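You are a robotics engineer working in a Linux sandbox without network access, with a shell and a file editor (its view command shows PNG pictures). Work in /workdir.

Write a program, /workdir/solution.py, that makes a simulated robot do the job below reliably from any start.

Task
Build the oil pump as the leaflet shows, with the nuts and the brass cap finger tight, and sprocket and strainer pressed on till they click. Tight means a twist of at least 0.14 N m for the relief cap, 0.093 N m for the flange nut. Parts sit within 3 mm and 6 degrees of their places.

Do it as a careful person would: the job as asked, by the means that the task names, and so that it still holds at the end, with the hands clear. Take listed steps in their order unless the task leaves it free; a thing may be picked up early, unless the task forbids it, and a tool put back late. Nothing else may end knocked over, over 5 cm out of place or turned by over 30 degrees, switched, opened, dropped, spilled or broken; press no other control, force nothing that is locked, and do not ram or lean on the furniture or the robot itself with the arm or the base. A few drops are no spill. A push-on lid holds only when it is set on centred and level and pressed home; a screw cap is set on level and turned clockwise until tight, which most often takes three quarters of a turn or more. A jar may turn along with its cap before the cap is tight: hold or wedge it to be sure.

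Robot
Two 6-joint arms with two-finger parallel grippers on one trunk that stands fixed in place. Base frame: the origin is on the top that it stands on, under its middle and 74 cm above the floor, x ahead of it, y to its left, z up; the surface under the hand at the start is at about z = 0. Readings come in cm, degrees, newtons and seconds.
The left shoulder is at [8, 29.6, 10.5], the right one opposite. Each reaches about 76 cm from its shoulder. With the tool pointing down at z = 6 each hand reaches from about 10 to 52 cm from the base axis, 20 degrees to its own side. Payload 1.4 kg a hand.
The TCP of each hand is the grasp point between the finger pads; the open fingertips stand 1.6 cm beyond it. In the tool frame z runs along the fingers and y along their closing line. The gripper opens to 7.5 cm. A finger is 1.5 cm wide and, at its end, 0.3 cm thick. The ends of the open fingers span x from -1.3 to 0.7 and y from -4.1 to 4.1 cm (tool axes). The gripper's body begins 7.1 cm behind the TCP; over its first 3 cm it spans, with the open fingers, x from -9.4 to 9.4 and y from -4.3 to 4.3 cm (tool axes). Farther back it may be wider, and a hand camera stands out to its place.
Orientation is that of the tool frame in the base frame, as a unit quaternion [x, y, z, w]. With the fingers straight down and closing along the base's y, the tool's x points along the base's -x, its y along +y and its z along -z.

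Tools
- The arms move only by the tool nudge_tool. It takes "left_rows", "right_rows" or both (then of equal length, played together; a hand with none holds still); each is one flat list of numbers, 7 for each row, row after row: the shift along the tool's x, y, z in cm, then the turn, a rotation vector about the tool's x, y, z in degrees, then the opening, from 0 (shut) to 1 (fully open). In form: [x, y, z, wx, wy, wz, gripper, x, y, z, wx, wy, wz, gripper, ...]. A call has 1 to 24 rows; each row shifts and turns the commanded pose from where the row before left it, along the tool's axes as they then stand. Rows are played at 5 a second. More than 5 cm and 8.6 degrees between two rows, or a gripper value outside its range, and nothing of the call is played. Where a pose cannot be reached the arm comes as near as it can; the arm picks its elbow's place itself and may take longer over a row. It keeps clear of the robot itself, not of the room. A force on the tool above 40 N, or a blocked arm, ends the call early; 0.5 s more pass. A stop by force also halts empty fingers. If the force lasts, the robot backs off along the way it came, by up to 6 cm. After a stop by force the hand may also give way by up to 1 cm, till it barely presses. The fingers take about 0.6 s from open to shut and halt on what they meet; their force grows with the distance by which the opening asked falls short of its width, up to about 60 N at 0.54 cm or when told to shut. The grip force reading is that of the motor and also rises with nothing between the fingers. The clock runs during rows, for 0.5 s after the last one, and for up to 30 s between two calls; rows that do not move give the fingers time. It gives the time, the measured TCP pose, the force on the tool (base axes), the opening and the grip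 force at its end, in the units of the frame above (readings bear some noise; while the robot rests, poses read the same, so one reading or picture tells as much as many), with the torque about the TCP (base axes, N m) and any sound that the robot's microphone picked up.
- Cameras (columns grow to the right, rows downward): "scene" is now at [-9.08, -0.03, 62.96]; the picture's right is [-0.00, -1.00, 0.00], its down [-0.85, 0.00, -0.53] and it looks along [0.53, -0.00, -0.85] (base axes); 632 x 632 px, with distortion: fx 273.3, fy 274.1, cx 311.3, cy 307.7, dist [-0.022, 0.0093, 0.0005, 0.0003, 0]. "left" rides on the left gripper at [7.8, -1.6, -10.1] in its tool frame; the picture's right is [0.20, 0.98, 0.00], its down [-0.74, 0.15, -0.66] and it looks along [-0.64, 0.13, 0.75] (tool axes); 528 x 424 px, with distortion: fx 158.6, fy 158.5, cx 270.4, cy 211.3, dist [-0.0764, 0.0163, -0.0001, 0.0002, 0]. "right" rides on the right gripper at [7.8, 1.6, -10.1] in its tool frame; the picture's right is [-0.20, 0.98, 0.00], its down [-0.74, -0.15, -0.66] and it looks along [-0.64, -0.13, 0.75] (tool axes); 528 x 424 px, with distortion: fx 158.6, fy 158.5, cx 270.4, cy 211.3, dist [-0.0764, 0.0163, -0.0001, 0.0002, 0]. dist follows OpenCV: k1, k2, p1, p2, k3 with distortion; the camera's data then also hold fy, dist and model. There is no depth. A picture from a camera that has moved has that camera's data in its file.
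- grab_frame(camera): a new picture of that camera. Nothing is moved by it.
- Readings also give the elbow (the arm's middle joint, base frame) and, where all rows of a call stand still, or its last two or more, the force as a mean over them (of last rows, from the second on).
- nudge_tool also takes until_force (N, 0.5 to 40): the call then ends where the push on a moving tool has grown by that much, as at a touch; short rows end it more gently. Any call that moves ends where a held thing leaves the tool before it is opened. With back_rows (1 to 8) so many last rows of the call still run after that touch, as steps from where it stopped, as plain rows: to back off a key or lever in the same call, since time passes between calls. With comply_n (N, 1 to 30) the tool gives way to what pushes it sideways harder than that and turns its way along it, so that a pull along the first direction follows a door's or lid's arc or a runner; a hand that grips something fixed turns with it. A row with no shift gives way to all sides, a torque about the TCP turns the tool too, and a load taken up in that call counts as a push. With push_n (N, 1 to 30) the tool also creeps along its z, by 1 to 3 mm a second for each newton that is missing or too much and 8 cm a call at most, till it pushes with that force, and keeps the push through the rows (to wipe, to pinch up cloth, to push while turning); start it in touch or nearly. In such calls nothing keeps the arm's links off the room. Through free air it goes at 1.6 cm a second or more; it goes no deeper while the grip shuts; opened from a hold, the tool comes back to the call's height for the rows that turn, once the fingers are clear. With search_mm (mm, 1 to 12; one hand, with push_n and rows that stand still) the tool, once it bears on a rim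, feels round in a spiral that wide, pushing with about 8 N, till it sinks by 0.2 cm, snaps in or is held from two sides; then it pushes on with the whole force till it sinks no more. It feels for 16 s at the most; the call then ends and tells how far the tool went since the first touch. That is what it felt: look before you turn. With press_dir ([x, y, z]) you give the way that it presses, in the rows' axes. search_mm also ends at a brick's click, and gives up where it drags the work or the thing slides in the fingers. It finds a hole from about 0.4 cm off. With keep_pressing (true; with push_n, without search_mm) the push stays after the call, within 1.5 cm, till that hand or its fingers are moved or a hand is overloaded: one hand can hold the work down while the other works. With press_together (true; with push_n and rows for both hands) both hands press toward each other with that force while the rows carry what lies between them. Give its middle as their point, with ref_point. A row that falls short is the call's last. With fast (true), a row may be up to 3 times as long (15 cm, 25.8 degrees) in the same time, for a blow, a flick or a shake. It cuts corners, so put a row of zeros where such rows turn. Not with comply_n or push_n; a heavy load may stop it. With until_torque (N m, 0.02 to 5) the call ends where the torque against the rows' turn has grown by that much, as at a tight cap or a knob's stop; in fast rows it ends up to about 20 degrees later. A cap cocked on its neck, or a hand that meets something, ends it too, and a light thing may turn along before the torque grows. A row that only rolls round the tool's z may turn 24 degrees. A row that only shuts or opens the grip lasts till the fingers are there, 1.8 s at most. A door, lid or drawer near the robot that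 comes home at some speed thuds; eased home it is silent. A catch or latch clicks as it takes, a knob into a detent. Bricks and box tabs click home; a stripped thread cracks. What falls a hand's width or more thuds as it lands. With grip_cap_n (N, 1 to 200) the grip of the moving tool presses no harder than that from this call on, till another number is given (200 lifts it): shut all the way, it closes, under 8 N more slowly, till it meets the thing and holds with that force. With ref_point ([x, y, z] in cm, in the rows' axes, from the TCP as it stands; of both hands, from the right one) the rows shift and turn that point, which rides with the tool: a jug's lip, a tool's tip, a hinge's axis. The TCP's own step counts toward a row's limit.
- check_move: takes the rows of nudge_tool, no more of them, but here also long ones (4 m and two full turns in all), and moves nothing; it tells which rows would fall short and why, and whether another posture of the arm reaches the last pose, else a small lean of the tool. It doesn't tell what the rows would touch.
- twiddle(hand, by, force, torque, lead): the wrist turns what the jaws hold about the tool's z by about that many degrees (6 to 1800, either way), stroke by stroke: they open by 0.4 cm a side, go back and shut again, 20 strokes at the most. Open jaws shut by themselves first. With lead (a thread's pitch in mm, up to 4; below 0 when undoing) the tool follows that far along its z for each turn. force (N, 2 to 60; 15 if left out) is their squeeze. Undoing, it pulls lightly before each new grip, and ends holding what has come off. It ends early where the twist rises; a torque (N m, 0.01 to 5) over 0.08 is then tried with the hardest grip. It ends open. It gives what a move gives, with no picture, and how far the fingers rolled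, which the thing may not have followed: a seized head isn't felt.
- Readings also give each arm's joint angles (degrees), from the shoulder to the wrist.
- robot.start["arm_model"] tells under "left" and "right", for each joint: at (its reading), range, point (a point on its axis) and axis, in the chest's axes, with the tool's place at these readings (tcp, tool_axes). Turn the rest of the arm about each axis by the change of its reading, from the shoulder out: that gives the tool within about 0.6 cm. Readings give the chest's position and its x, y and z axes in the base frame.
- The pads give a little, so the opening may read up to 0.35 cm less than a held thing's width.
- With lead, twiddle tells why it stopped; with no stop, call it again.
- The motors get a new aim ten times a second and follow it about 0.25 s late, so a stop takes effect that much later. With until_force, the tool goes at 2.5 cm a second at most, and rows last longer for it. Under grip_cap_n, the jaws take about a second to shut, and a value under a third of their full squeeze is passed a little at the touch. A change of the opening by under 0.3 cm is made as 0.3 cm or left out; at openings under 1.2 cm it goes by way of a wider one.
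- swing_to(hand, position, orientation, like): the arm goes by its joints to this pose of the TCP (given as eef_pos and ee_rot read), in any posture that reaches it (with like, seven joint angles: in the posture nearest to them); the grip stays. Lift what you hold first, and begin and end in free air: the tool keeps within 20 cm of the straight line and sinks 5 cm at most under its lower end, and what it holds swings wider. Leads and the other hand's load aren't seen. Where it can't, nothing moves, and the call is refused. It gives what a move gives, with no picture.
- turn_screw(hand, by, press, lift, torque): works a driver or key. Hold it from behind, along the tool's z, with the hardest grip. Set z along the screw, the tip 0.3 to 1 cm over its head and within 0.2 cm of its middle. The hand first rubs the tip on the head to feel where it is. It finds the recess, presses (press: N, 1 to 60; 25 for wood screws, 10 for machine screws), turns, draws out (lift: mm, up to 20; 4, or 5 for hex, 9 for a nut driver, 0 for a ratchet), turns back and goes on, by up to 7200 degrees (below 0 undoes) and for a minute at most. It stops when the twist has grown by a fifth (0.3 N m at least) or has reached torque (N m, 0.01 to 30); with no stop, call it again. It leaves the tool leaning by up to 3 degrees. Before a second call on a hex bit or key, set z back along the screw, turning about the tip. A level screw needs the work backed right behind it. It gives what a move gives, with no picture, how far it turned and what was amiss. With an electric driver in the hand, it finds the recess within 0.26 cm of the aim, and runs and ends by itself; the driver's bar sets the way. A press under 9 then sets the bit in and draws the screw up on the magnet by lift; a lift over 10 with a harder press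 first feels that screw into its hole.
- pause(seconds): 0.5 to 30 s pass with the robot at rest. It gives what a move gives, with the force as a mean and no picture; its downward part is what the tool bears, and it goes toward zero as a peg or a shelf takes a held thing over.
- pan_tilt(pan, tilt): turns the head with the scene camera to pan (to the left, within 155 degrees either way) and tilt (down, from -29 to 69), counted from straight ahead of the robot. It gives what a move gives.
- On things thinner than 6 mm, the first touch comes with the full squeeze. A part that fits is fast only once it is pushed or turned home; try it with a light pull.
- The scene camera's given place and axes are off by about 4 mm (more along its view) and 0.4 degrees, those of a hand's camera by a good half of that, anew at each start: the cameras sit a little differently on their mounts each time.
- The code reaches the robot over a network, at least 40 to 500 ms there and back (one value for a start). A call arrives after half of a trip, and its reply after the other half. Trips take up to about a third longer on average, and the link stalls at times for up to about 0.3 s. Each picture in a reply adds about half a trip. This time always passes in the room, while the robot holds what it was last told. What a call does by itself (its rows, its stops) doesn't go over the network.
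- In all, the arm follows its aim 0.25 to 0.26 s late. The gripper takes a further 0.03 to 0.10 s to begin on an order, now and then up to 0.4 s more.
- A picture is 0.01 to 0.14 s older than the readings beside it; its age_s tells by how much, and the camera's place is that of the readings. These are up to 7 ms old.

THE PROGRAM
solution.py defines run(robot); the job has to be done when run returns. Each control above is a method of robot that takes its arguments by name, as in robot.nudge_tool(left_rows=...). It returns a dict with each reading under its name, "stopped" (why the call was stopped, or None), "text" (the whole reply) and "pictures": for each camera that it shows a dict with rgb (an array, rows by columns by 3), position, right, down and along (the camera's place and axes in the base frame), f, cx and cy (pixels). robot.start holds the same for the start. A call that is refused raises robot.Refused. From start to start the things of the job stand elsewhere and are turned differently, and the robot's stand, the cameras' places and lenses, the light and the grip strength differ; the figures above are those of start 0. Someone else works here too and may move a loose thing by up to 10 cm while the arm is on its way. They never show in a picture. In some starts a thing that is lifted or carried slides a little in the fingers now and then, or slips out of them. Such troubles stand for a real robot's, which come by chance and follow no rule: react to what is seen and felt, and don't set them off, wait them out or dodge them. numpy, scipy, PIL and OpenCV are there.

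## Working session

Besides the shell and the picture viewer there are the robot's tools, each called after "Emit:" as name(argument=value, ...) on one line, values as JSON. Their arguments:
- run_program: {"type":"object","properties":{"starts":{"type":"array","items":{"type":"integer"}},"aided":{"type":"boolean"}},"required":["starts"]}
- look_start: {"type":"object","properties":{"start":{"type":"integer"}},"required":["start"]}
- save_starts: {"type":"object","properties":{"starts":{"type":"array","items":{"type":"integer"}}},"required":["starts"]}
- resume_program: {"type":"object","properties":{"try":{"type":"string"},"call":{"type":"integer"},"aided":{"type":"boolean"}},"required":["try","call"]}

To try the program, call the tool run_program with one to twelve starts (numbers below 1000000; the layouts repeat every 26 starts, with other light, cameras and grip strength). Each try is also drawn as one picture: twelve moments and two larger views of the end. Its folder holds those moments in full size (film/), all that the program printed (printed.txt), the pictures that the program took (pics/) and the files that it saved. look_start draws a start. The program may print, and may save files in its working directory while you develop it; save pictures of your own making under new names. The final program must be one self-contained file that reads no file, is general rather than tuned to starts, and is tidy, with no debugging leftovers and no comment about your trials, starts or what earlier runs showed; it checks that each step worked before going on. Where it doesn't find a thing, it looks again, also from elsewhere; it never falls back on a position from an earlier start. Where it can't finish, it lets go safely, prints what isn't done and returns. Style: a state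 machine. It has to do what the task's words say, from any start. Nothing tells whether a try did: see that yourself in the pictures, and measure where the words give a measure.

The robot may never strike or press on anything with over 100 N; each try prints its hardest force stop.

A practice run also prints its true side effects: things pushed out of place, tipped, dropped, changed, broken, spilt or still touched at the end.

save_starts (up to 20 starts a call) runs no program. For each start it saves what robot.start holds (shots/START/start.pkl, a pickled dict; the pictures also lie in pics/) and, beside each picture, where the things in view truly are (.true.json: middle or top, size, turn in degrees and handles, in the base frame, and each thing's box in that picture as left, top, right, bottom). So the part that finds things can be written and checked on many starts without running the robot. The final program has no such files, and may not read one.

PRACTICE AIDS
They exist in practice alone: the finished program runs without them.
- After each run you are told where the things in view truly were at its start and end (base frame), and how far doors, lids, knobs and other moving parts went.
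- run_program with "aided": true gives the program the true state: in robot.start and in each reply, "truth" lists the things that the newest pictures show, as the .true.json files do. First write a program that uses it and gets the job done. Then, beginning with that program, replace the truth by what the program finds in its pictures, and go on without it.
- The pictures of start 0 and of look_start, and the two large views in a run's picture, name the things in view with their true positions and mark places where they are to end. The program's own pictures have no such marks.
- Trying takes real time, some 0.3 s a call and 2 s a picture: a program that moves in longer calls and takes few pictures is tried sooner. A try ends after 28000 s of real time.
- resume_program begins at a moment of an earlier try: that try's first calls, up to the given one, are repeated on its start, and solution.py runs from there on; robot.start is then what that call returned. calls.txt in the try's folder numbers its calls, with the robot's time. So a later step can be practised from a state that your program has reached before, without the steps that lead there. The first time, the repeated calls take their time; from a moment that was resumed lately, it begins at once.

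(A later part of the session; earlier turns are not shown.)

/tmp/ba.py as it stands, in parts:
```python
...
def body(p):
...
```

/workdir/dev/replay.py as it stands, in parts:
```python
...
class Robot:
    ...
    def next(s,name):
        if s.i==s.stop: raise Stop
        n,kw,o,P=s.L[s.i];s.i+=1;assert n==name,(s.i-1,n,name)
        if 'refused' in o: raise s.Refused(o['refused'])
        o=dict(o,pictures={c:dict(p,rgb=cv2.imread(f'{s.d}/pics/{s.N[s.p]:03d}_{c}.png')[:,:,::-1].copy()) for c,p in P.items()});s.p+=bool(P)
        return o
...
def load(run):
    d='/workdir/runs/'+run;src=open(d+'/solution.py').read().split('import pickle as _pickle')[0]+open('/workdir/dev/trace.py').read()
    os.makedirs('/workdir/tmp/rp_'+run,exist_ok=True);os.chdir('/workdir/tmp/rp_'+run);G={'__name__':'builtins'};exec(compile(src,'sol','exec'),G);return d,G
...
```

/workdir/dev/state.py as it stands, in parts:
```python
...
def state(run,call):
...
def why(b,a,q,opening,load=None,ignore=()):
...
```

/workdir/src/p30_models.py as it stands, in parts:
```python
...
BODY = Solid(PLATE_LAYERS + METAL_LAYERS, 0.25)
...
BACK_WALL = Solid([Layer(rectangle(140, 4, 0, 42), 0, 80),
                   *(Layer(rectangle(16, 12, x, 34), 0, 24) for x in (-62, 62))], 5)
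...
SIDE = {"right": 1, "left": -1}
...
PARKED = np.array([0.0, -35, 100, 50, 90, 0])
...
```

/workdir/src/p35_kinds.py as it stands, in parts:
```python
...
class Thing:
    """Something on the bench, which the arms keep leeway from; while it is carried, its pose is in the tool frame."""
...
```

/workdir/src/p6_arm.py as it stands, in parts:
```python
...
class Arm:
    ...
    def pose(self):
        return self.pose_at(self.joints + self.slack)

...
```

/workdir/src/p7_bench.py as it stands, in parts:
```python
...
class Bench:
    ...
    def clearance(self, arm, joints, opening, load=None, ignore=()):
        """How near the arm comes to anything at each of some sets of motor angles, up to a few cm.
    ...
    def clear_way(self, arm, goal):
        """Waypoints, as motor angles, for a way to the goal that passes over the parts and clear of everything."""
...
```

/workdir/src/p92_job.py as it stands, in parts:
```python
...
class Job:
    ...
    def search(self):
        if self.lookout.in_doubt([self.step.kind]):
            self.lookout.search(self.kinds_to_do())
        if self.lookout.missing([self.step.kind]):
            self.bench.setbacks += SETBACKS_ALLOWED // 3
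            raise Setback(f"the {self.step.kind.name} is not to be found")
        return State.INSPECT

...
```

```bash
cd /workdir && sed -n 100,137p runs/039_start185/trace.txt | grep -v "bearings\|    bear" | cut -c1-220; cat > dev/totals.py <<'P'
import sys,glob,re
for d in sorted(sum([glob.glob(f'/workdir/runs/{a}_start*') for a in sys.argv[1:]],[])):
    out=[];cur=None
    try: f=open(d+'/trace.txt')
    except OSError: continue
    for l in f:
        if '== SCREW' in l: cur=['C' if 'cap' in l else 'N',0,'']; out.append(cur)
        elif '== ' in l: cur=None
        elif cur and 'stroke' in l:
            m=re.search(r'stroke (\w+) (stop)? ?(-?\d+) w',l); a=int(m[3]); a=a-360 if a>90 else a
            cur[1]-=a
            if m[2]: cur[2]+=m[1][0].upper()
    print(d.split('/')[-1],' '.join(f'{a}{b}{c}' for a,b,c in out))
P
python3 dev/totals.py 033 034 037 038 039
```

```text
[465 513] == INSPECT flange nut
[476 524]   inspect [52.0, -37.0] right [('flange nut', [52.29, -37.31, 0.53], 0, 0.73)]
[478 527]   grasp right lean 15.0 w 1.29 3.09 merit 3.62 q [-9.0, 44.0, 67.0, 56.0, 83.0, -27.0] [41.0, 28.0, 79.0, 58.0, 88.0, -4.0] to [37.1, -2.09, 5.6]
[478 527] == TAKE flange nut
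[489 538]   took [0.69, 0.7, 0.7, 0.7, 0.69] 1.21 slip [0.0, 0.0, 0.02]
[489 538] == SET_IN flange nut
[492 542]    inhand [0.58, 0.6, 0.59] 1.21 [-0.01, -0.01, -0.01, 0.01, -0.13, -0.04]
[495 544]    inhand [0.58, 0.59, 0.59] 1.21 [0.01, -0.01, -0.01, 0.0, -0.13, -0.02]
[501 549]    lowered [-0.0, -0.0, 0.31] -> [0.08, 0.08, -0.8, 1.21, -1.49, 0.13] [-0.9, -0.9, 6.6, -0.04]
[502 549]    inhand [0.6, 0.63, 0.62] 1.21 [-0.03, -0.0, -0.02, -0.0, -0.06, -0.0]
[502 549]    height 6.24 0.15 6.18 ('T', [37.5, -2.4, 6.9], 105.0, 0)
[507 557]    thread True [(8.37, 5.1), (8.37, 7.3), (8.46, -0.9), (8.53, -7.5), (8.43, 4.9)]
[507 557] == LET_GO flange nut
[510 560] == SCREW flange nut
[514 566]    seated [0.82, 0.65, 0.65] (123, 6.26, [0.01, -0.0, 0.06, 0.06, 0.01, -2.15]) ('T', [37.5, -2.4, 6.9], 30.0, 0)
[519 573]    stroke fast  -140 w 1.23 1.22 tq 0.04 [5.6, 3.0, 3.8, -0.01] [0.14, -0.01, 0.15]
[525 583]    stroke fast  180 w 1.23 1.22 tq 0.01 [5.7, 4.8, 3.5, -0.01] [0.2, -0.16, 0.13]
[528 586]    seated [0.73, 0.7, 0.71] (123, 6.19, [-0.01, 0.01, 0.05, 0.04, 0.04, -0.19]) ('T', [37.5, -2.4, 6.8], 70.0, 0)
[533 594]    stroke fast  180 w 1.23 1.22 tq -0.01 [-0.3, -0.5, 0.7, 0.11] [0.09, -0.01, 0.27]
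[539 604]    stroke fast  -180 w 1.22 1.22 tq 0.01 [4.1, 3.9, 4.1, 0.07] [0.16, -0.07, 0.19]
[542 607]    seated [0.73, 0.7, 0.7] (119, 6.12, [-0.01, -0.02, 0.05, 0.08, -0.03, 0.54]) ('T', [37.5, -2.4, 6.6], 71.0, 0)
[547 615]    stroke fast  180 w 1.22 1.22 tq 0.01 [3.9, 2.0, 3.9, 0.1] [0.15, -0.07, 0.43]
[553 625]    stroke fast  -180 w 1.23 1.22 tq 0.05 [-3.6, -3.0, -0.1, 0.05] [-0.08, 0.14, 0.21]
[556 628]    seated [0.72, 0.7, 0.71] (119, 5.88, [-0.0, -0.01, -0.11, 0.03, 0.04, 0.84]) ('T', [37.5, -2.4, 6.5], 71.0, 0)
[561 635]    stroke fast  -180 w 1.23 1.22 tq 0.05 [3.9, 2.0, 2.3, 0.08] [0.17, -0.11, 0.29]
[568 645]    stroke fast  180 w 1.23 1.22 tq -0.04 [5.3, 3.5, 3.8, 0.11] [0.12, -0.09, 0.35]
[571 648]    seated [0.72, 0.72, 0.72] (109, 5.82, [-0.01, -0.02, 0.07, 0.05, 0.02, 1.79]) ('T', [37.5, -2.4, 6.4], 71.0, 0)
[575 654]    stroke fast  -180 w 1.23 1.22 tq -0.03 [1.1, 1.2, 2.7, 0.09] [0.07, 0.05, 0.45]
[581 663]    stroke fast  180 w 1.23 1.23 tq 0.04 [5.9, 4.2, 3.0, 0.12] [0.06, 0.05, 0.2]
[584 667]    seated [0.72, 0.67, 0.66] (107, 5.75, [-0.0, -0.0, 0.05, 0.01, -0.02, 5.08]) ('T', [37.5, -2.4, 6.3], 71.0, 0)
[587 673]    stroke fast  180 w 1.22 1.22 tq 0.02 [3.2, 1.4, 2.8, 0.07] [0.13, -0.05, 0.06]
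[593 682]    stroke fast stop -156 w 1.23 1.25 tq -0.06 [-2.7, -1.2, -0.4, -0.04] [0.0, 0.0, 0.0]
[596 685]    seated [0.79, 0.59, 0.59] (99, 5.6, [0.01, 0.0, -0.02, -0.03, 0.04, 0.74]) ('T', [37.5, -2.4, 6.2], 97.0, 0)
[600 689]    stroke slow stop -2 w 1.21 1.2 tq 0.09 [1.0, 0.0, 3.4, -0.02] [0.0, 0.0, 0.0]
[602 692] == CHECK flange nut
[603 692]    seated [0.59, 0.63, 0.62, 0.59] (110, 5.58, [-0.01, -0.01, -0.02, 0.04, -0.01, -9.92]) ('T', [37.5, -2.4, 6.2], 93.0, 0)
[603 692] == SEARCH flange nut
033_start12 
033_start16 
033_start35 
033_start5 
033_start59 
033_start7 
033_start8 
033_start9 
034_start121 N2096FS N2093FS N2113FS C1006FS
034_start122 N2101FS N2104FS N2105FS C1005FS
034_start123 N2099FS N2088FS N2101FS C1006FS
034_start124 N2101FS N2097FS N2104FS C1013FS
034_start125 N2100FS N2099FS N2100FS C1006FS
034_start127 N2103FS N2102FS N2101FS C1007FS
034_start128 N2096FS N2147FS N2100FS C1018S
034_start131 N2094FS N2098FS N2107FS C1005FS
034_start132 N2098FS N2105FS N2106FS C1006FS
034_start136 N2096FS N2098FS N2099FS C1005FS
034_start140 N2106FS N2073FS N2105FS C1006FS
034_start152 N2094FS N2102FS N2101FS C1006FS
037_start1013 N2077FS N2097FS N2104FS C1008FS
037_start157 N2101FS N2093S N2102FS C1007FS
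037_start160 N2102FS N2107FS N2108FS C1040FS
037_start163 N2095FS N2098FS N2098FS C1007FS
037_start166 N2098FS N2107FS N2100FS C1010FS
037_start169 N2101FS N2107FS N2106FS
038_start158 N2100FS N2385F N103F N95F N102F
038_start169 N2097FS N2099FS N2102FS C1028FS
038_start171 N2099FS N2100FS N2104FS C1007FS
038_start174 N2096FS N2104FS N2105FS C1007FS
038_start178 N2097FS N2102FS N2115FS C1065FS
038_start180 N2094FS N2097FS N2106FS C1024S
039_start158 N2100FS N2097FS N2104FS C1006S
039_start181 N2091S N2095S N2095FS C1025S
039_start182 N2092S N2094S N2094S C1006S
039_start183 N2096FS N2089S N2102FS C1005S
039_start184 N2092S N2104FS N2096S C1008S
039_start185 N2091S N2098FS N2097S C1006S
039_start186 N2103FS N2104FS N2108FS C1006S
039_start187 N2095S N2091S N2094S C1007S
```

```bash
cd /workdir && cat src/p90_lookout.py; cat src/p7_bench.py
```

```text
# ---------------------------------------------------------------------------
# Looking: from the head for leads, then from a hand to tell what lies there
# ---------------------------------------------------------------------------

HEAD_TILT = 54
MOST_VIEWS = 4
RACKS = ((LARGE_RACK, shift(-26.06, 4.06, 0)), (SMALL_RACK, shift(26.0, 4.3, 0)))


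class Lookout:
    def __init__(self, robot, bench):
        self.robot, self.bench = robot, bench
        self.leads, self.visited, self.puzzles = [], [], []

    def overview(self, pan):
        self.robot.pan_tilt(pan=pan, tilt=HEAD_TILT)
        view = View(self.robot.grab_frame(camera="scene")["pictures"]["scene"])
        for arm in self.bench.arms:
            view.leave_out(*arm.balls_at(arm.joints, FULL_OPENING))
        return view

    def find_fixtures(self):
        """Finds the pump body, the racks that flank it and the leaflet, with the arms swung aside if need be."""
        bench = self.bench
        for swing, pan in itertools.product((0, -35, 30), (20, -20, 55)):
            for arm in bench.arms:
                arm.follow([PARKED + (swing, 0, 0, 0, 0, 0)])
            body = find_body(self.overview(pan))
            view = self.overview(pan if body is None else bearing(body[:3, 3]))
            body = find_body(view)
            leaflet = None if body is None else find_leaflet(view, body)
            if leaflet is not None:
                bench.body = Thing(BODY, body)
                bench.fixed += [bench.body, Thing(LEAFLET, leaflet, leeway=0.7)]
                bench.fixed += [Thing(rack, body @ pose, leeway=0.2) for rack, pose in RACKS]
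                bench.bounds.append(Thing(BACK_WALL, body))
                return
        raise Setback("the pump body and the leaflet are not to be seen")

    def look(self, arm, bearings_within=28.0):
        """A view from a hand, which takes its bearings from the pump body if that is near."""
        view, body = arm.look(), self.bench.body
        if length(view.eye - body.middle) < bearings_within:
            carried = [(arm.load.solid, arm.load_pose)] if arm.load else []
            arm.take_bearings(view, body.pose, self.bench.shapes(body) + carried)
        return view

    def face(self, point, arms, used=()):
        """Brings a hand's camera before a point; gives its arm, or None if no arm gets there."""
        for arm, tool in itertools.islice(viewpoints(self.bench, point, arms, used), 0, 12, 4):
            arm.opening = FULL_OPENING
            try:
                self.bench.travel(arm, tool)
                return arm
            except NoWay:
                continue
        return None

    def walk_round_body(self, arm):
        """Lets an arm take its bearings from three sides."""
        eyes = []
        while len(eyes) < 3 and self.face(self.bench.body.middle, [arm], eyes):
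            eyes.append(self.look(arm, np.inf).eye)

    def fixtures(self):
        return [thing.shape for thing in self.bench.fixed + self.bench.feet]

    def note_leads(self, view, reach):
        """Notes the places of blobs that no known thing explains; gives the mask of what is hidden."""
        known = [thing.shape for thing in self.bench.loose]
        unseen = blind_spots(view, self.fixtures(), 0.6) | hidden_by(view, known, 1.2)
        self.leads += [place for _, place in blobs(view, unseen)
                       if self.bench.in_workplace(place) and length(place - view.eye) < reach]
        return unseen

    def keenest(self, place, arms):
        """Those of the arms whose cameras have least often left it in doubt what lies at a place."""
        doubts = Counter(arm for spot, arm in self.puzzles if length((spot - place)[:2]) < INSPECTED_RADIUS)
        return [arm for arm in arms if doubts[arm] == min(doubts[other] for other in arms)]

    def inspect(self, place, arms, kinds):
        """Finds out anew what lies at a place. Gives the arm that looked, and the parts."""
        self.visited.append(place)
        arm = self.face(place, self.keenest(place, arms)) or self.face(place, arms)
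        if arm is None:
            return None, []
        view, parts = self.look(arm), []
        self.refit_racks(view, place)
        if blob_at(view, blind_spots(view, self.fixtures(), 0.3), place) is not None:
            parts = self.make_out(arm, [view], place, [kind for kind in KINDS if kind in kinds])
            if not any(part.certain for part in parts):
                self.puzzles.append((place, arm))
        self.bench.loose = parts + [thing for thing in self.bench.loose if length((thing.middle - place)[:2]) > 2
                                    and all(length(thing.middle - part.middle) > 2.2 for part in parts)]
        self.note_leads(view, 35)
        return arm, parts

    def make_out(self, arm, views, place, kinds):
        """Looks from a second side, and from more while in doubt, to tell the parts at a place."""
        findings = []
        for turn_ in range(MOST_VIEWS):
            if turn_ != 1 and self.face(place, [arm], [view.eye for view in views]):
                views.append(self.look(arm))
            first = turn_ % len(views)
            parts = find_parts(views[first:] + views[:first], place, kinds, self.fixtures())
            findings += [parts] * bool(parts)
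            telling = parts[:1] + [part for part in parts if part.kind in GEARS]
            if (parts and all(part.certain for part in telling)) or (turn_ and not findings):
                return parts
        return findings[-1]

    def refit_racks(self, view, place):
        for thing in self.bench.fixed:
            if thing.solid in (LARGE_RACK, SMALL_RACK) and length(thing.middle - place) < thing.solid.radius + 8:
                found = best_fit(thing.solid, [thing.pose], view, (0.5, 0.5, 0.02, 0.02, 0.02, 0.7),
                                 others=self.bench.shapes(thing), tries=1000)
                if found.support > 0.5 and found.count > 60:
                    thing.pose = found.pose

    def missing(self, kinds, certain=False):
        """Those of the kinds, some of which may be listed more than once, that are not known to lie about."""
        return Counter(kinds) - Counter(thing.kind for thing in self.bench.loose if thing.certain >= certain)

    def in_doubt(self, kinds):
        """Whether a part of these kinds may lie elsewhere than it is thought to."""
        return self.missing(kinds, certain=True) or self.bench.setbacks > 3

    def follow_leads(self, kinds):
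        while self.in_doubt(kinds):
            self.leads = [lead for lead in self.leads
                          if all(length((lead - place)[:2]) > 2.5 for place in self.visited)
                          and all(length((lead - thing.middle)[:2]) > max(2.0, thing.solid.radius * 0.7)
                                  for thing in self.bench.loose)]
            if not self.leads:
                return
            last = self.visited[-1] if self.visited else self.bench.body.middle
            self.inspect(min(self.leads, key=lambda lead: length(lead - last)), self.bench.arms, kinds)

    def search(self, kinds):
        """Follows up all leads, and then looks over the whole workplace, till parts of these kinds are known."""
        bench = self.bench
        bench.park()
        self.leads, self.visited = [], []
        view = self.overview(bearing(bench.body.middle))
        unseen = self.note_leads(view, np.inf)
        self.follow_leads(kinds)
        grid = np.column_stack(combinations(np.arange(-48, 49, 16), (-26, -12, 2, 16), [PART_LEVEL]))
        grid = apply(bench.body.pose, grid)
        hidden = view.sample(view.project(grid), cv2.blur(unseen.astype(np.float32), (41, 41)))
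        sweep = list(grid[np.argsort(-hidden)])
        too_many = Counter(thing.kind for thing in bench.loose) - Counter(kinds)
        for thing in sorted(bench.loose, key=lambda thing: -thing.support):
            sweep.insert(0 if thing.kind in too_many else 10, thing.middle)
        while sweep and self.missing(kinds):
            self.inspect(sweep.pop(0), bench.arms, kinds)
            self.follow_leads(kinds)
# ---------------------------------------------------------------------------
# The bench: what stands on it, and ways for the arms between those things
# ---------------------------------------------------------------------------

ROOM_ON_THE_WAY, LEAST_ROOM = 1.5, 0.6
CRUISING_HEIGHT = 6.0
CM_PER_DEGREE = np.array([0.4, 0.4, 0.4, 0.2, 0.16, 0.12])


class Bench:
    def __init__(self, arms):
        self.arms = arms
        self.body = None
        self.feet = [Thing(ARM_FOOT, shift(arm_root(arm.side) * (1, 1, 0)), leeway=0.5) for arm in arms]
        self.fixed = [Thing(POLE_FOOT, np.eye(4))]
        self.bounds = [Thing(POLE, np.eye(4))]
        self.loose = []
        self.setbacks = 0

    def shapes(self, *but):
        return [thing.shape for thing in self.fixed + self.loose if thing not in but]

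    def in_workplace(self, points):
        return np.all(np.abs(apply(inverse(self.body.pose), points)[..., :2]) < WORKPLACE, -1)

    def room_at(self, points, *but):
        """How far some points are from the nearest thing."""
        return np.min([thing.solid.distance(apply(inverse(thing.pose), points))
                       for thing in self.fixed + self.loose + self.feet if thing not in but], 0)

    def clearance(self, arm, joints, opening, load=None, ignore=()):
        """How near the arm comes to anything at each of some sets of motor angles, up to a few cm.

        After setbacks the arm may come nearer to the robot, which keeps clear of itself in any case.
        """
        postures, daring = np.atleast_2d(np.nan_to_num(joints)), 0.3 * min(self.setbacks, 3)
        centres, radii = arm.balls_at(postures, opening, load)
        radii = np.broadcast_to(radii, centres.shape[:-1])
        gaps = np.minimum(centres[..., 2] - radii, 3.0)
        upper_arm = unit(centres[:, 1:2] - centres[:, :1])
        from_shoulder = centres - centres[:, :1] + 8 * upper_arm
        from_itself = np.minimum(np.linalg.norm(np.cross(from_shoulder, upper_arm), axis=-1) - 4.8,
                                 np.linalg.norm(from_shoulder, axis=-1) - 7.3) - radii + daring
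        gaps[:, LINK_BALLS:] = np.minimum(gaps, from_itself)[:, LINK_BALLS:]
        for thing in self.fixed + self.loose + self.feet + self.bounds:
            near = np.linalg.norm(centres - thing.middle, axis=-1) - radii < thing.solid.radius + 3.0
            near[:, :UPPER_ARM_BALLS] &= thing not in self.feet
            if thing not in ignore and near.any():
                distance = thing.solid.distance(apply(inverse(thing.pose), centres[near])) - radii[near]
                gaps[near] = np.minimum(gaps[near], distance - thing.leeway + daring * (thing in self.feet))
        for other in self.arms:
            if other is not arm:
                places, sizes = other.balls_at(other.parking, FULL_OPENING)
                distance, nearest = cKDTree(places).query(centres, distance_upper_bound=14)
                gaps = np.minimum(gaps, distance - np.r_[sizes, 0][nearest] - radii - 1.5)
        least, by_trunk = gaps.min(1), centres[:, LINK_BALLS:, 0].min(1) < 20
        least[by_trunk] = np.minimum(least[by_trunk], guard_gap(arm.side, postures[by_trunk], opening) + 2 * daring)
        for barred in [posture for posture, width in arm.barred if opening > width - 0.3] + arm.shunned:
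            least = np.minimum(least, np.linalg.norm((postures - barred) * CM_PER_DEGREE, axis=1) - 1.2)
        return np.where(np.isnan(joints).any(-1), -np.inf, least)

    def clear_way(self, arm, goal):
        """Waypoints, as motor angles, for a way to the goal that passes over the parts and clear of everything."""
        ends, opening = np.array([arm.aim, goal]), arm.width if arm.load else max(arm.width, arm.opening)
        room_at_ends = self.clearance(arm, ends, opening, arm.load)
        tools = link_frames(arm.side, ends)[6]

        def heights(postures):
            centres, radii = arm.balls_at(postures, opening, arm.load)
            return (centres[..., 2] - radii).min(1)

        def is_clear(a, b, room, widening=0.1):
            path = np.linspace(a, b, int(np.abs(b - a) @ CM_PER_DEGREE) + 3)
            away = np.abs(path[:, None] - ends).max(-1)
            needed = np.minimum((room_at_ends - 0.15 + widening * away).min(1), room)
            return np.all(self.clearance(arm, path, opening, arm.load) >= needed)

        @lru_cache
        def above(end, rise, room):
            """The nearest posture above an end that has room all round and a clear way to it, or else the end."""
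            frame = shift(tools[end, :3, 3]) @ turn_z(arm.side * ends[end, 0])
            out, aside, lean = combinations((0, -2, -5, -9, -14, 3, 7), (0, -3, 3, -7, 7), (0, 10, -10, 20, 35))
            rise += max(CRUISING_HEIGHT - heights(ends)[end], 0)
            poses = frame @ shift(out, aside, rise) @ turn_y(-lean) @ inverse(frame) @ tools[end]
            postures = joints_for(arm.side, poses[np.argsort(np.hypot(out, aside) + np.abs(lean) / 8)])
            postures = postures[ease(postures) > min(0, ease(ends[end]) - 1)]
            postures = postures[self.clearance(arm, postures, opening, arm.load) > room][:40]
            return next((joints for demand in ((room, 0.1), (room, 0.025), (room, 0), (0, 0)) for joints in postures
                         if is_clear(ends[end], joints, *demand)), ends[end])

        def plain_ways():
            for room, share, rise in itertools.product((ROOM_ON_THE_WAY, LEAST_ROOM), (0, 0.3, 0.6, 1), (0, 3, 7, 12)):
                first, last = above(0, rise, room), above(1, rise, room)
                inner = [joints + share * np.r_[0, (DRAWN_IN - joints)[1:5], 0] for joints in (first, last)]
                for way in ([first, np.mean(inner, 0), last], [first, *inner, last]) if share else ([first, last],):
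                    if all(is_clear(a, b, room) for a, b in zip(way, way[1:])):
                        yield way

        def winding_ways():
            """Ways from one to another of some random postures that keep the hand high."""
            random, first, last = np.random.default_rng(0), above(0, 3, LEAST_ROOM), above(1, 3, LEAST_ROOM)
            hubs = np.linspace(first, last, 600)
            hubs[:, 1:] += random.uniform(0, 1, (len(hubs), 1)) * (DRAWN_IN - hubs)[:, 1:]
            hubs = random.permutation(random.normal(hubs, 15))
            hubs = hubs[(ease(hubs) > 0) & (heights(hubs) > CRUISING_HEIGHT)]
            hubs = hubs[self.clearance(arm, hubs, opening, arm.load) > ROOM_ON_THE_WAY][:60]
            ways = [[first]]
            for way in ways:
                if is_clear(way[-1], last, LEAST_ROOM):
                    yield [*way, last]
                linked = np.array([is_clear(way[-1], hub, LEAST_ROOM) for hub in hubs], bool)
                ways += [[*way, hub] for hub in hubs[linked]]
                hubs = hubs[~linked]

        for way in itertools.chain(plain_ways(), winding_ways()):
            return [b for a, b in zip([ends[0], *way], way) if min(length(b - a), length(b - goal)) > 0.1] + [goal]
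        raise NoWay(f"the {arm.name} arm has no free way")

    def route(self, arm, goal, further=()):
        """A clear way to the goal that the robot allows too, along with further postures there."""
        for _ in range(5):
            way = self.clear_way(arm, goal)
            if any(not other.is_parked for other in self.arms if other is not arm) or arm.is_allowed(way, further):
                return way
            if min(length((arm.barred[-1][0] - joints) * CM_PER_DEGREE) for joints in (goal, *further)) < 0.5:
                break
        raise NoWay(f"the robot bars the {arm.name} arm's way")

    def has_way(self, arm, tool):
        """Whether the arm can get to a tool pose, with a little room to correct it."""
        corrected = shift(*circle(0.3, corners=4).T, -0.2) @ tool
        try:
            return bool(self.route(arm, arm.joints_at(backed_off(tool)), arm.joints_at(corrected)))
        except NoWay:
            return False

    def park(self, *but):
        """Parks the arms; after setbacks swung outward, which makes room and bares other parts of the bench."""
        for arm in self.arms:
            if arm not in but:
                arm.parking = PARKED - (40 * (self.setbacks % 8 > 0), 0, 0, 0, 0, 0)
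                if not arm.is_parked:
                    arm.follow(self.route(arm, arm.parking))

    def travel(self, arm, goal):
        """Takes the arm to a pose, with the other one parked."""
        self.park(arm)
        joints = arm.joints_at(goal)
        if not ease(joints) > -1:
            raise Setback(f"the {arm.name} arm does not reach its goal")
        arm.follow(self.route(arm, joints), 2.5 if arm.load else ROW_SHIFT)
        if not arm.load:
            arm.renew_aim()
```

```bash
cd /workdir && ls dev; cat lib.py | head -60; grep -n "WORKPLACE\|^POLE" src/*.py | head; grep -n "def viewpoints" -A32 src/p8_plan.py
```

```text
ba.py
ba2.py
c1.py
c2.py
c3.py
cal1.py
cal2.py
cal3.py
cal4.py
cal5.py
cal6.py
cal7.py
cal8.py
capdata.py
capfeat.py
capviews.py
crops.py
d1.py
d2.py
d3.py
d4.py
d5.py
d6.py
d7.py
drift.py
ends.py
ends2.py
ends3.py
ends4.py
ends5.py
ends6.py
err.py
ev.py
fake.py
fing.py
guard.py
guardfit.py
idf.py
ih.py
ih2.py
ih3.py
lag.py
lay.py
leans.py
n13.py
n14.py
n15.py
n16.py
n17.py
nutid.py
odd.py
only.py
parts.py
peek.py
rec.py
replay.py
selfc.py
sheet.py
state.py
strokes.py
topple.py
totals.py
trace.py
tw.py
x1.py
x2.py
x3.py
x4.py
x5.py
x_cal.py
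x_self.py
x_self2.py
xb.py
import glob
from tools import *
for f in sorted(glob.glob('/workdir/src/p[0-9]*.py')):
    exec(compile(open(f).read(),f,'exec'))
def draw(view,items,scale=3,margin=12,others=(),box=None,g=.7):
    px=[]
    for i,(s,T) in enumerate(items):
        o=Outline(view,s,T,[it for j,it in enumerate(items) if j!=i]+list(others)); px.append(o.place(T)[1])
    allp=np.vstack(px)
    H,W=view.rgb.shape[:2]
    if box is None:
        if len(allp)==0: allp=np.array([[0,0],[W,H]])
        lo=np.maximum(allp.min(0)-margin,0).astype(int);hi=np.minimum(allp.max(0)+margin,[W,H]).astype(int)
    else: lo,hi=np.maximum(np.array(box[:2]),0).astype(int),np.minimum(np.array(box[2:]),[W,H]).astype(int)
    if scale>20: scale=scale/max(hi-lo)
    im=cv2.resize(gam(view.rgb[lo[1]:hi[1],lo[0]:hi[0]],g),None,fx=scale,fy=scale,interpolation=cv2.INTER_CUBIC)
    cols=[(255,0,0),(0,255,255),(255,255,0),(255,0,255),(0,255,0)]
    for i,p in enumerate(px):
        for u in (p-lo+.5)*scale-.5: cv2.circle(im,(int(round(u[0]*8)),int(round(u[1]*8))),6,cols[i%5],-1,cv2.LINE_AA,3)
    return im if H==632 else im[::-1,::-1].copy()
from scipy.spatial import cKDTree
def bundle(build,P,free,obs,rounds=(3,2,2,1.5,1.5),verbose=True):
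    """obs: list of dict(view,pose,doubt,pivot,expected,others,key)"""
    P=dict(P)
    for reach in rounds:
        M={}
        for key in {k for o in obs for k in o.get('keys',[None])}:
            bb=(lambda p: build(p,key)) if key is not None else build
            S=bb(P);D=[]
            for k in free:
                S2=bb({**P,k:P[k]+.02})
                d,i=cKDTree(np.c_[S2.points,S2.along*2,S2.faces[0]*.2]).query(np.c_[S.points,S.along*2,S.faces[0]*.2])
                e=S2.points[i]-S.points;e-=S2.along[i]*np.sum(e*S2.along[i],1)[:,None];e/=.02
                e[np.linalg.norm(e,axis=1)>2]=0;D.append(e)
            M[key]=S,np.stack(D,-1)
        H=np.eye(len(free))*100;g=np.zeros(len(free));sup=[]
        for o in obs:
            vs=o.get('views') or [o['view']];SD=[M[k] for k in o.get('keys',[None]*len(vs))]
            f=fit([x[0] for x in SD],o['pose'],vs,o['doubt'],o.get('pivot'),o.get('others',()),reaches=(reach+1,reach),expected=o['expected']);o['pose']=f.pose;o['support']=f.support;sup.append(f.support)
            ols=[(Outline(v,S,f.pose,o.get('others',())),D) for v,(S,D) in zip(vs,SD)];ols=[x for x in ols if len(x[0].index)>4]
            if not ols: continue
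            pts,gain,way,w,DD=(np.concatenate(c) for c in zip(*[ol.measure(f.pose,reach)+(D[ol.index],) for ol,D in ols]))
            w=w/(1+(way/(.4*reach))**2)**2
            pv=o.get('pivot'); pv=shift(o['expected'][:3,3]) if pv is None else pv
            gl=gain@pv[:3,:3];A=np.c_[gl,np.radians(np.cross(apply(inverse(pv),pts),gl))];B=np.einsum('ni,nik->nk',gain@f.pose[:3,:3],DD)
            K=np.diag(1/np.square(o['doubt']));st=inverse(pv)@f.pose@inverse(o['expected'])@pv;st=np.r_[st[:3,3],turn_of(st)]
            Haa=A.T@(A*w[:,None])+K;Hab=A.T@(B*w[:,None])
            H+=B.T@(B*w[:,None])-Hab.T@np.linalg.solve(Haa,Hab);g+=B.T@(w*way)-Hab.T@np.linalg.solve(Haa,A.T@(w*way)-K@st)
        st=np.linalg.solve(H,g)
        for k,s in zip(free,st): P[k]=round(float(P[k]+np.clip(s,-.2,.2)),3)
        if verbose: print(reach,np.mean(sup).round(3),np.abs(st).max().round(3),end=' | ')
    print()
    return P
def toolpose(o,h):
    T=shift(o[h+'_eef_pos']);T[:3,:3]=Rot.from_quat(o[h+'_ee_rot']).as_matrix();return T
def mount0(h):
    sg=1 if h=='right' else -1
    T=shift(7.8,1.6*sg,-10.1);r=unit([-.203*sg,.979,0]);a=unit([-.643,-.1333*sg,.7543]);T[:3,:3]=Rot.from_matrix(np.c_[r,np.cross(a,r),a]).as_matrix();return T
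def calib_mount(h,V):
    vs=[];ss=[]
src/p30_models.py:6:WORKPLACE, BENCH_TOP = np.array([56.0, 35.0]), np.array([66.0, 41.0])
src/p30_models.py:96:POLE = Solid([Layer(rectangle(6, 6), 3, 66, rectangle(18, 8, -6))], 5)
src/p30_models.py:97:POLE_FOOT = Solid([Layer(rectangle(10, 10), 0, 3)], 5)
src/p7_bench.py:24:        return np.all(np.abs(apply(inverse(self.body.pose), points)[..., :2]) < WORKPLACE, -1)
238:def viewpoints(bench, point, arms, used=()):
239-    """Yields arms and tool poses, the best first, whose camera sees a point from other sides than the used eyes."""
240-    distances, turns, pitches = combinations((20, 23, 30, 40), np.arange(-75, 76, 15), np.arange(-15, 56, 5))
241-    probes = np.r_[np.c_[circle(2.0, *point[:2], corners=4), np.full(4, point[2])], [point + 3 * UP]]
242-    screens = [thing for thing in bench.fixed + bench.loose + bench.feet if 4 < length(thing.middle - point) < 35]
243-    options = []
244-    for arm in arms:
245-        headings = bearing(point - arm_root(arm.side)) + turns
246-        cameras = shift(point) @ turn_z(headings) @ turn_y(-pitches - LOOK_AHEAD) @ shift(0, 0, distances)
247-        tools = cameras @ turn_y(LOOK_AHEAD) @ POINTING_DOWN @ shift(-arm.mount[:3, 3])
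248-        merits = comfort(arm, tools) - np.abs(turns) / 30 - np.abs(pitches - 18) / 10 - distances / 3 - arm.is_parked
249-        for eye in used:
250-            merits -= np.maximum(45 - np.abs(wrap(headings - bearing(point - eye))), 0) / 8
251-        some = np.flatnonzero(np.isfinite(merits) & (tools[:, 2, 3] > LOOKING_HEIGHT))
252-        some = some[bench.clearance(arm, arm.joints_at(tools[some]), FULL_OPENING) > ROOM_ON_THE_WAY]
253-        for k in some[np.argsort(-merits[some])[:60]]:
254-            sight = probes + np.linspace(0.02, 0.7, 24)[:, None, None] * (cameras[k, :3, 3] - probes)
255-            hidden = sum(thing.solid.contains(apply(inverse(thing.pose), sight)).any(0) for thing in screens)
256-            options.append((merits[k] - 6 * np.mean(hidden > 0), arm, tools[k]))
257-    for _, arm, tool in sorted(options, key=lambda option: -option[0]):
258-        yield arm, tool
```

```bash
cd /workdir && cat dev/state.py; cat > dev/stuck.py <<'P'
import sys,pickle,time; sys.path.insert(0,'/workdir')
from lib import *
np.set_printoptions(suppress=True,precision=1,linewidth=200)
d='/workdir/runs/039_start158/'
log=pickle.load(open(d+'log.pkl','rb')); looks=pickle.load(open(d+'looks.pkl','rb'))
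for call in (461,487,510,543,606,629):
    R={}
    for l in log[:call+1]: R.update(l[2])
    L=[l for l in looks if l['call']<=call][-1]
    b=Bench([Arm(None,R,n) for n in SIDE]); b.setbacks=4
    for n,p in L['fixed']:
        if n not in('ARM_FOOT','POLE_FOOT'): b.fixed.append(Thing(globals()[n],p))
    b.body=next(t for t in b.fixed if t.solid is BODY); b.bounds.append(Thing(BACK_WALL,b.body.pose))
    b.loose=[Thing(globals()[n],p) for n,p in L['loose']]
    for a in b.arms: a.parking=PARKED-(40,0,0,0,0,0)
    a=b.arms[1]; a.errors[:11]=[-0.3, 0.3, 0.3, 4.7, -0.6, 1.0, 1.7, 0.5, -0.3, 0.0, -0.7]
    q=a.joints; print(call,a.name,q,a.pose[:3,3],b.clearance(a,q,7.5),[l[0] for l in log[call-8:call+4]])
    for s,g in ((q,a.parking),(a.parking,q)):
        a.aim=s; t=time.time()
        try: print('  ',np.array(b.clear_way(a,g)).round().tolist())
        except NoWay as e: print('  ',e)
        print('  ',time.time()-t)
P
python3 dev/stuck.py; grep -n BARRED runs/039_start158/trace.txt | head
```

```text
"""Rebuilds a Job offline from a run's looks and trace."""
import sys,re,ast,os; os.environ['OMP_NUM_THREADS']=os.environ['OPENBLAS_NUM_THREADS']='1'; sys.path.insert(0,'/workdir')
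import lib,time
from lib import *
class Robot:
    class Refused(Exception): pass
    def check_move(s,**k): return {'text':'every row is in reach'}
    def __init__(s,o): s.start=o
def state(run,call):
    L=runlog(run); l=[x for x in looks(run) if x['call']<=call][-1]
    rd={}
    for n,k,o,p in L[:call+1]: rd.update(o)
    job=Job(Robot(rd)); b=job.bench
    errs=ast.literal_eval(re.search(r'body .*? (\[\[.*\]\])',open(f'/workdir/runs/{run}/trace.txt').read())[1])
    for a,e in zip(b.arms,errs):
        a.errors[:11]=e
        if length(a.aim-PARKED)<6: a.aim=PARKED.copy()
    KS={k.solid:k for k in KINDS}; b.fixed=[]
    for s,p in shp(l['fixed']):
        if s is ARM_FOOT: continue
        b.fixed.append(Thing(s,p,KS.get(s),leeway={LEAFLET:.7,LARGE_RACK:.2,SMALL_RACK:.2}.get(s,0)))
        if s is BODY: b.body=b.fixed[-1]
    b.bounds.append(Thing(BACK_WALL,b.body.pose))
    b.loose=[Thing(s,p,KS[s]) for s,p in shp(l['loose'])]
    job.to_do=list(STEPS[-l['todo']:])
    return job
def near(job,xy): return min(job.bench.loose,key=lambda t:length(t.middle[:2]-xy))
NAMES={id(v):k for k,v in vars(lib).items() if isinstance(v,Solid)}
def why(b,a,q,opening,load=None,ignore=()):
    centres,radii=a.balls_at(q[None],opening,load); centres=centres[0]; out={}
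    def put(n,g): out[n]=(round(float(g.min()),1),int(g.argmin()))
    put('table',centres[:,2]-radii)
    up=unit(centres[1]-centres[0]); fs=centres-centres[0]+8*up
    g=np.linalg.norm(np.cross(fs,up),axis=-1)-4.8-radii; g[:LINK_BALLS]=9; put('upperarm',g)
    g=np.linalg.norm(fs,axis=-1)-7.3-radii; g[:LINK_BALLS]=9; put('shoulder',g)
    for t in b.fixed+b.loose+b.feet+b.bounds:
        if t in ignore: continue
        g=t.solid.distance(apply(inverse(t.pose),centres))-radii-t.leeway
        if t in b.feet: g[:UPPER_ARM_BALLS]=9
        n=NAMES[id(t.solid)]
        if n not in out or g.min()<out[n][0]: put(n,g)
    for o in b.arms:
        if o is not a:
            p,s=o.balls_at(PARKED,FULL_OPENING); put('other',(np.linalg.norm(centres[:,None]-p,axis=-1)-s).min(1)-radii-1.5)
    out['guard']=(round(float(guard_gap(a.side,q,opening)),1),0)
    return sorted(out.items(),key=lambda kv:kv[1][0])[:3]
def options(job,t,n=6,emin=-3):
    b=job.bench; tools,widths,merits,sure=grips(t.kind); w=widths.min()+.6
    for a in b.arms:
        q=a.joints_at(t.pose@tools); e=ease(q); ok=np.flatnonzero((e>emin)&((t.pose@tools)[:,2,2]<-.3))
        print(a.name,len(ok))
        if not len(ok): continue
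        c=b.clearance(a,q[ok],w,ignore=[t]); eb=ease(a.joints_at(backed_off(t.pose@tools[ok])))
        for k in np.argsort(-np.minimum(e[ok]/4,c))[:n]: print('  ',round(180-float(tilt_of(tools[ok[k]]))),widths[ok[k]],q[ok[k]].round(),e[ok[k]].round(1),eb[k].round(1),c[k].round(2),why(b,a,q[ok[k]],w,ignore=[t]))
461 left [-40.2 -35.1 100.2  50.   89.7  -0.1] [26.9 46.6 31.5] [3.] ['grab_frame', 'check_move', 'nudge_tool', 'nudge_tool', 'check_move', 'nudge_tool', 'nudge_tool', 'swing_to', 'grab_frame', 'nudge_tool', 'nudge_tool', 'nudge_tool']
   [[-40.0, -35.0, 100.0, 50.0, 90.0, 0.0]]
   0.12020587921142578
   [[-40.0, -35.0, 100.0, 50.0, 90.0, -0.0]]
   0.0383906364440918
487 left [-38.9 -35.  100.   50.   90.7   0.4] [27.1 46.4 31.5] [3.] ['swing_to', 'grab_frame', 'check_move', 'nudge_tool', 'check_move', 'nudge_tool', 'nudge_tool', 'swing_to', 'grab_frame', 'nudge_tool', 'nudge_tool', 'nudge_tool']
   [[-40.0, -35.0, 100.0, 50.0, 90.0, 0.0]]
   0.03874492645263672
   [[-39.0, -35.0, 100.0, 50.0, 91.0, 0.0]]
   0.03929615020751953
510 left [-39.5 -34.3  98.6  50.9  90.3   0.5] [27.  46.5 31.9] [3.] ['swing_to', 'grab_frame', 'check_move', 'nudge_tool', 'check_move', 'nudge_tool', 'nudge_tool', 'swing_to', 'grab_frame', 'nudge_tool', 'nudge_tool', 'nudge_tool']
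   [[-40.0, -35.0, 100.0, 50.0, 90.0, 0.0]]
   0.039351463317871094
   [[-39.0, -34.0, 99.0, 51.0, 90.0, 0.0]]
   0.03977322578430176
543 left [  0.2 -34.9  99.8  49.7  90.5   0.2] [32.8 30.4 31.9] [3.] ['swing_to', 'grab_frame', 'check_move', 'nudge_tool', 'check_move', 'nudge_tool', 'nudge_tool', 'swing_to', 'grab_frame', 'check_move', 'nudge_tool', 'nudge_tool']
   [[-40.0, -35.0, 100.0, 50.0, 90.0, 0.0]]
   0.04044389724731445
   [[0.0, -35.0, 100.0, 50.0, 91.0, 0.0]]
   0.04033613204956055
606 left [-39.6 -35.  100.   50.4  90.3   0.4] [26.9 46.5 31.4] [3.] ['swing_to', 'grab_frame', 'check_move', 'nudge_tool', 'check_move', 'nudge_tool', 'nudge_tool', 'swing_to', 'grab_frame', 'nudge_tool', 'nudge_tool', 'nudge_tool']
   [[-40.0, -35.0, 100.0, 50.0, 90.0, 0.0]]
   0.03921222686767578
   [[-40.0, -35.0, 100.0, 50.0, 90.0, 0.0]]
   0.038743019104003906
629 left [-40.  -34.7  99.5  50.4  89.8   0. ] [26.9 46.6 31.7] [3.] ['swing_to', 'grab_frame', 'check_move', 'nudge_tool', 'check_move', 'nudge_tool', 'nudge_tool', 'swing_to', 'grab_frame', 'nudge_tool', 'check_move', 'nudge_tool']
   [[-40.0, -35.0, 100.0, 50.0, 90.0, 0.0]]
   0.038857221603393555
   [[-40.0, -35.0, 100.0, 50.0, 90.0, 0.0]]
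   0.038364410400390625
```

```bash
cd /workdir && cat > dev/stuck.py <<'P'
from state import *
np.set_printoptions(suppress=True,precision=1,linewidth=200)
for call in (461,487,510,543,606,629):
    job=state('039_start158',call); b=job.bench; b.setbacks=4
    for a in b.arms: a.parking=PARKED-(40,0,0,0,0,0)
    a=next(a for a in b.arms if a.name=='right')
    q=a.joints; print(call,a.name,q,a.pose[:3,3],b.clearance(a,q,7.5),why(b,a,q,7.5))
    for s,g in ((q,a.parking),(a.parking,q)):
        a.aim=s; t=time.time()
        try: print('  ',np.array(b.clear_way(a,g)).round().astype(int).tolist(),end='')
        except NoWay as e: print('  ',e,end='')
        print('  ',round(time.time()-t,1))
P
python3 dev/stuck.py
```

```text
461 right [130.5 -12.1 122.7  32.8  99.5  10.8] [-13.5  -4.7  10.5] [1.5] [('POLE', (1.5, 15)), ('guard', (5.5, 0)), ('POLE_FOOT', (6.2, 49))]
   the right arm has no free way   1.3
   [[-40, -31, 90, 56, 90, 0], [42, -55, 119, 47, 77, 4], [135, -27, 80, 54, 63, -7], [130, -13, 116, 40, 100, 11], [130, -12, 123, 33, 100, 11]]   2.1
487 right [130.3 -11.9 122.4  33.1  99.7  11. ] [-13.4  -4.6  10.5] [0.9] [('POLE', (0.9, 17)), ('guard', (5.5, 0)), ('POLE_FOOT', (6.1, 49))]
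   the right arm has no free way   1.2
   [[-40, -31, 90, 56, 90, 0], [42, -55, 119, 47, 77, 4], [135, -27, 80, 54, 64, -7], [130, -12, 116, 40, 100, 11], [130, -12, 122, 33, 100, 11]]   2.0
510 right [130.4 -12.  122.5  33.3  99.7  10.9] [-13.4  -4.7  10.4] [0.9] [('POLE', (0.9, 17)), ('guard', (5.4, 0)), ('POLE_FOOT', (6.1, 49))]
   the right arm has no free way   1.2
   [[-40, -31, 90, 56, 90, 0], [42, -55, 119, 47, 77, 4], [135, -27, 80, 54, 64, -7], [130, -12, 116, 40, 100, 11], [130, -12, 123, 33, 100, 11]]   2.0
543 right [130.3 -11.9 122.3  33.2  99.5  10.8] [-13.4  -4.6  10.5] [1.2] [('POLE', (1.2, 16)), ('guard', (5.5, 0)), ('POLE_FOOT', (6.2, 49))]
   the right arm has no free way   1.3
   [[-40, -31, 90, 56, 90, 0], [42, -55, 119, 47, 77, 4], [135, -27, 80, 54, 63, -7], [130, -12, 116, 40, 100, 11], [130, -12, 122, 33, 100, 11]]   2.0
606 right [130.3 -11.9 123.   32.8  99.5  10.8] [-13.4  -4.8  10.2] [0.9] [('POLE', (0.9, 17)), ('guard', (5.3, 0)), ('POLE_FOOT', (5.9, 49))]
   the right arm has no free way   1.2
   [[-40, -31, 90, 56, 90, 0], [117, -49, 98, 51, 78, 15], [135, -26, 112, 67, 79, -12], [130, -4, 106, 52, 100, 11], [130, -12, 123, 33, 100, 11]]   2.0
629 right [130.5 -12.3 122.9  32.8  99.5  10.8] [-13.4  -4.8  10.4] [0.9] [('POLE', (0.9, 17)), ('guard', (5.5, 0)), ('POLE_FOOT', (6.1, 49))]
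   the right arm has no free way   1.2
   [[-40, -31, 90, 56, 90, 0], [42, -55, 119, 47, 77, 4], [135, -27, 80, 54, 63, -7], [130, -13, 116, 40, 100, 11], [130, -12, 123, 33, 100, 11]]   2.0
```

```bash
cd /workdir && grep -n "scene" runs/039_start158/calls.txt | sed -n 1,8p; ls runs/039_start158/pics | grep scene | grep png | head; grep -n "in_workplace" src/*.py
```

```text
000_scene.png
025_scene.png
027_scene.png
065_scene.png
488_scene.png
517_scene.png
541_scene.png
567_scene.png
639_scene.png
664_scene.png
src/p7_bench.py:23:    def in_workplace(self, points):
src/p8_plan.py:118:    spots = spots[bench.in_workplace(spots) & (bench.room_at(spots, thing) > 4)]
src/p90_lookout.py:73:                       if self.bench.in_workplace(place) and length(place - view.eye) < reach]
```

View /workdir/runs/039_start158/pics/488_scene.png

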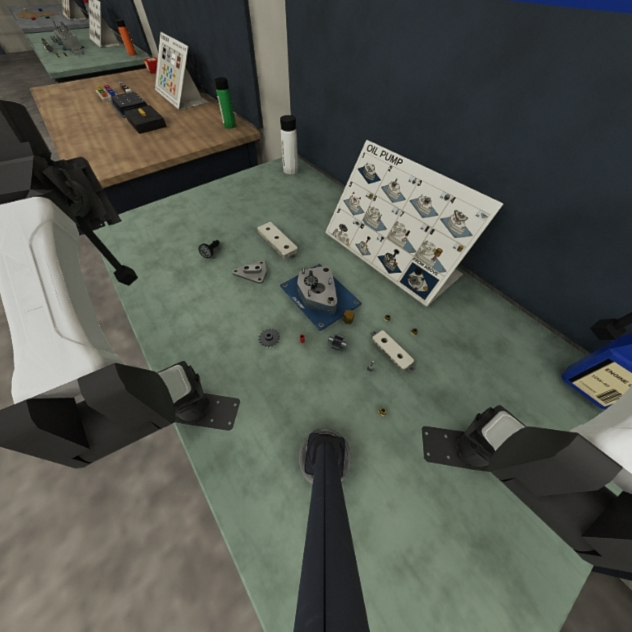

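```bash
cd /workdir && grep -h -E "inspect \[-[0-9]" runs/03[0-9]_start*/trace.txt | sed -E 's/^\[[0-9 ]+\] +//' | cut -c1-90 | sort | uniq -c | sort -rn | head -30; grep -n "def blind_spots" -A22 src/p5_find.py; grep -n "def leave_out" -A14 src/p4_view.py; grep -n "def blobs" -A30 src/p5_find.py; grep -c "NoWay" runs/03[0-9]_start*/trace.txt | grep -v ":0"; grep -c "\] None \[" runs/03[0-9]_start*/trace.txt | grep -v ":0"
```

```text
      6 inspect [-16.0, -3.0] right []
      5 inspect [-3.0, 53.0] left []
      4 inspect [-2.0, 82.0] left []
      3 inspect [-2.0, 54.0] left []
      3 inspect [-12.0, -3.0] right []
      2 inspect [-4.0, 83.0] left []
      2 inspect [-4.0, -1.0] left []
      2 inspect [-3.0, 84.0] left []
      2 inspect [-2.0, 53.0] left []
      2 inspect [-17.0, 2.0] left []
      2 inspect [-16.0, -2.0] right []
      1 inspect [-8.0, 7.0] left []
      1 inspect [-7.0, 43.0] left []
      1 inspect [-7.0, -9.0] right []
      1 inspect [-5.0, 7.0] left []
      1 inspect [-4.0, 84.0] left []
      1 inspect [-4.0, -21.0] right []
      1 inspect [-3.0, 81.0] left []
      1 inspect [-3.0, 54.0] left []
      1 inspect [-3.0, -10.0] right []
      1 inspect [-3.0, -0.0] left []
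      1 inspect [-2.0, 85.0] left []
      1 inspect [-2.0, 83.0] left []
      1 inspect [-2.0, 10.0] left []
      1 inspect [-2.0, -0.0] right []
      1 inspect [-16.0, 4.0] left []
      1 inspect [-15.0, -4.0] right []
      1 inspect [-15.0, -0.0] right []
      1 inspect [-15.0, -0.0] left []
      1 inspect [-14.0, -12.0] right []
209:def blind_spots(view, fixtures, margin):
210-    """The pixels in which no loose part would stand out; before grey things brass and red ones do."""
211-    body = next(pose for solid, pose in fixtures if solid is BODY)
212-    warmer = cv2.GaussianBlur(view.colours[..., 1], (0, 0), 1)
213-    grey = [(BODY_BUT_BLUE if solid is BODY else solid, pose) for solid, pose in fixtures if solid not in COLOURED]
214-    return ((view.usable == 0) | np.any(np.abs(apply(inverse(body), view.places(0))[..., :2]) > BENCH_TOP, -1)
215-            | hidden_by(view, [(solid, pose) for solid, pose in fixtures if solid in COLOURED], margin)
216-            | hidden_by(view, grey, margin) & ~grown(warmer > 0.65, 1)
217-            | hidden_by(view, [(BODY, body)], margin) & grown(warmer < -0.27, 1))
218-
219-
220-def blobs(view, unseen):
221-    """Yields the blobs that stand out from the bench and have the size of parts, each with its place."""
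222-    mask = grown(~grown(unseen | (view.foreground < 0), 1), 1)
223-    _, labels, stats, centres = cv2.connectedComponentsWithStats(mask.astype(np.uint8))
224-    for label in 1 + np.argsort(-stats[1:, cv2.CC_STAT_AREA]):
225-        place = view.on_level([centres[label]], PART_LEVEL)[0]
226-        distance, depth = length(place - view.eye), (place - view.eye) @ view.pose[:3, 2]
227-        if 1.2 < stats[label, cv2.CC_STAT_AREA] * depth ** 3 / distance / np.prod(view.focal) < 250:
228-            yield labels == label, place
229-
230-
231-def blob_at(view, unseen, place):
105:    def leave_out(self, centres, radii):
106-        """Marks the pixels that some balls cover as not usable."""
107-        for centre, radius in zip(centres, radii):
108-            if (centre - self.eye) @ self.pose[:3, 2] > radius:
109-                rim = apply(shift(centre) @ turn(turn_between(UP, unit(centre - self.eye))),
110-                            np.c_[circle(1.1 * radius, corners=12), np.zeros(12)])
111-                cv2.fillConvexPoly(self.usable, cv2.convexHull(self.project(rim).clip(-9999, 9999).astype(np.int32)), 0)
112-
113-    @cached_property
114-    def edge_distances(self):
115-        """For each of the directions, every pixel's distance from an edge whose normal points that way."""
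116-        soft = cv2.GaussianBlur(self.image, (0, 0), 0.6)
117-        dx, dy = (cv2.Scharr(soft, -1, *order, scale=1 / 32) for order in ((1, 0), (0, 1)))
118-        xx, yy = contrast(dx) ** 2, contrast(dy) ** 2
119-        angle = np.arctan2(contrast(dx + dy) ** 2 - xx - yy, xx - yy) / 2
220:def blobs(view, unseen):
221-    """Yields the blobs that stand out from the bench and have the size of parts, each with its place."""
222-    mask = grown(~grown(unseen | (view.foreground < 0), 1), 1)
223-    _, labels, stats, centres = cv2.connectedComponentsWithStats(mask.astype(np.uint8))
224-    for label in 1 + np.argsort(-stats[1:, cv2.CC_STAT_AREA]):
225-        place = view.on_level([centres[label]], PART_LEVEL)[0]
226-        distance, depth = length(place - view.eye), (place - view.eye) @ view.pose[:3, 2]
227-        if 1.2 < stats[label, cv2.CC_STAT_AREA] * depth ** 3 / distance / np.prod(view.focal) < 250:
228-            yield labels == label, place
229-
230-
231-def blob_at(view, unseen, place):
232-    """The largest blob that reaches to near a place, or None."""
233-    near = np.linalg.norm(view.places(PART_LEVEL)[..., :2] - place[:2], axis=-1) < INSPECTED_RADIUS
234-    return next((blob for blob, _ in blobs(view, unseen) if np.any(blob & near)), None)
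235-
236-
237-def find_parts(views, place, kinds, fixtures):
238-    """The parts that lie near a place, going by the blobs in the first of the views."""
239-    parts, shapes = [], list(fixtures)
240-    unseen = blind_spots(views[0], shapes, 0.3)
241-    for _ in range(6):
242-        blob = blob_at(views[0], unseen, place)
243-        if blob is None:
244-            break
245-        part = identify(views, blob, unseen, kinds, shapes)
246-        if part:
247-            if part.kind in GEARS:
248-                part = tell_gears_apart(views, part, kinds, shapes)
249-            elif part.kind is RELIEF_CAP and 20 < tilt_of(part.pose) < 160:
250-                part = tell_ends_apart(views, part, shapes)
runs/030_start117/trace.txt:2
runs/039_start158/trace.txt:1
runs/030_start78/trace.txt:2
runs/039_start158/trace.txt:4
runs/039_start181/trace.txt:3
```

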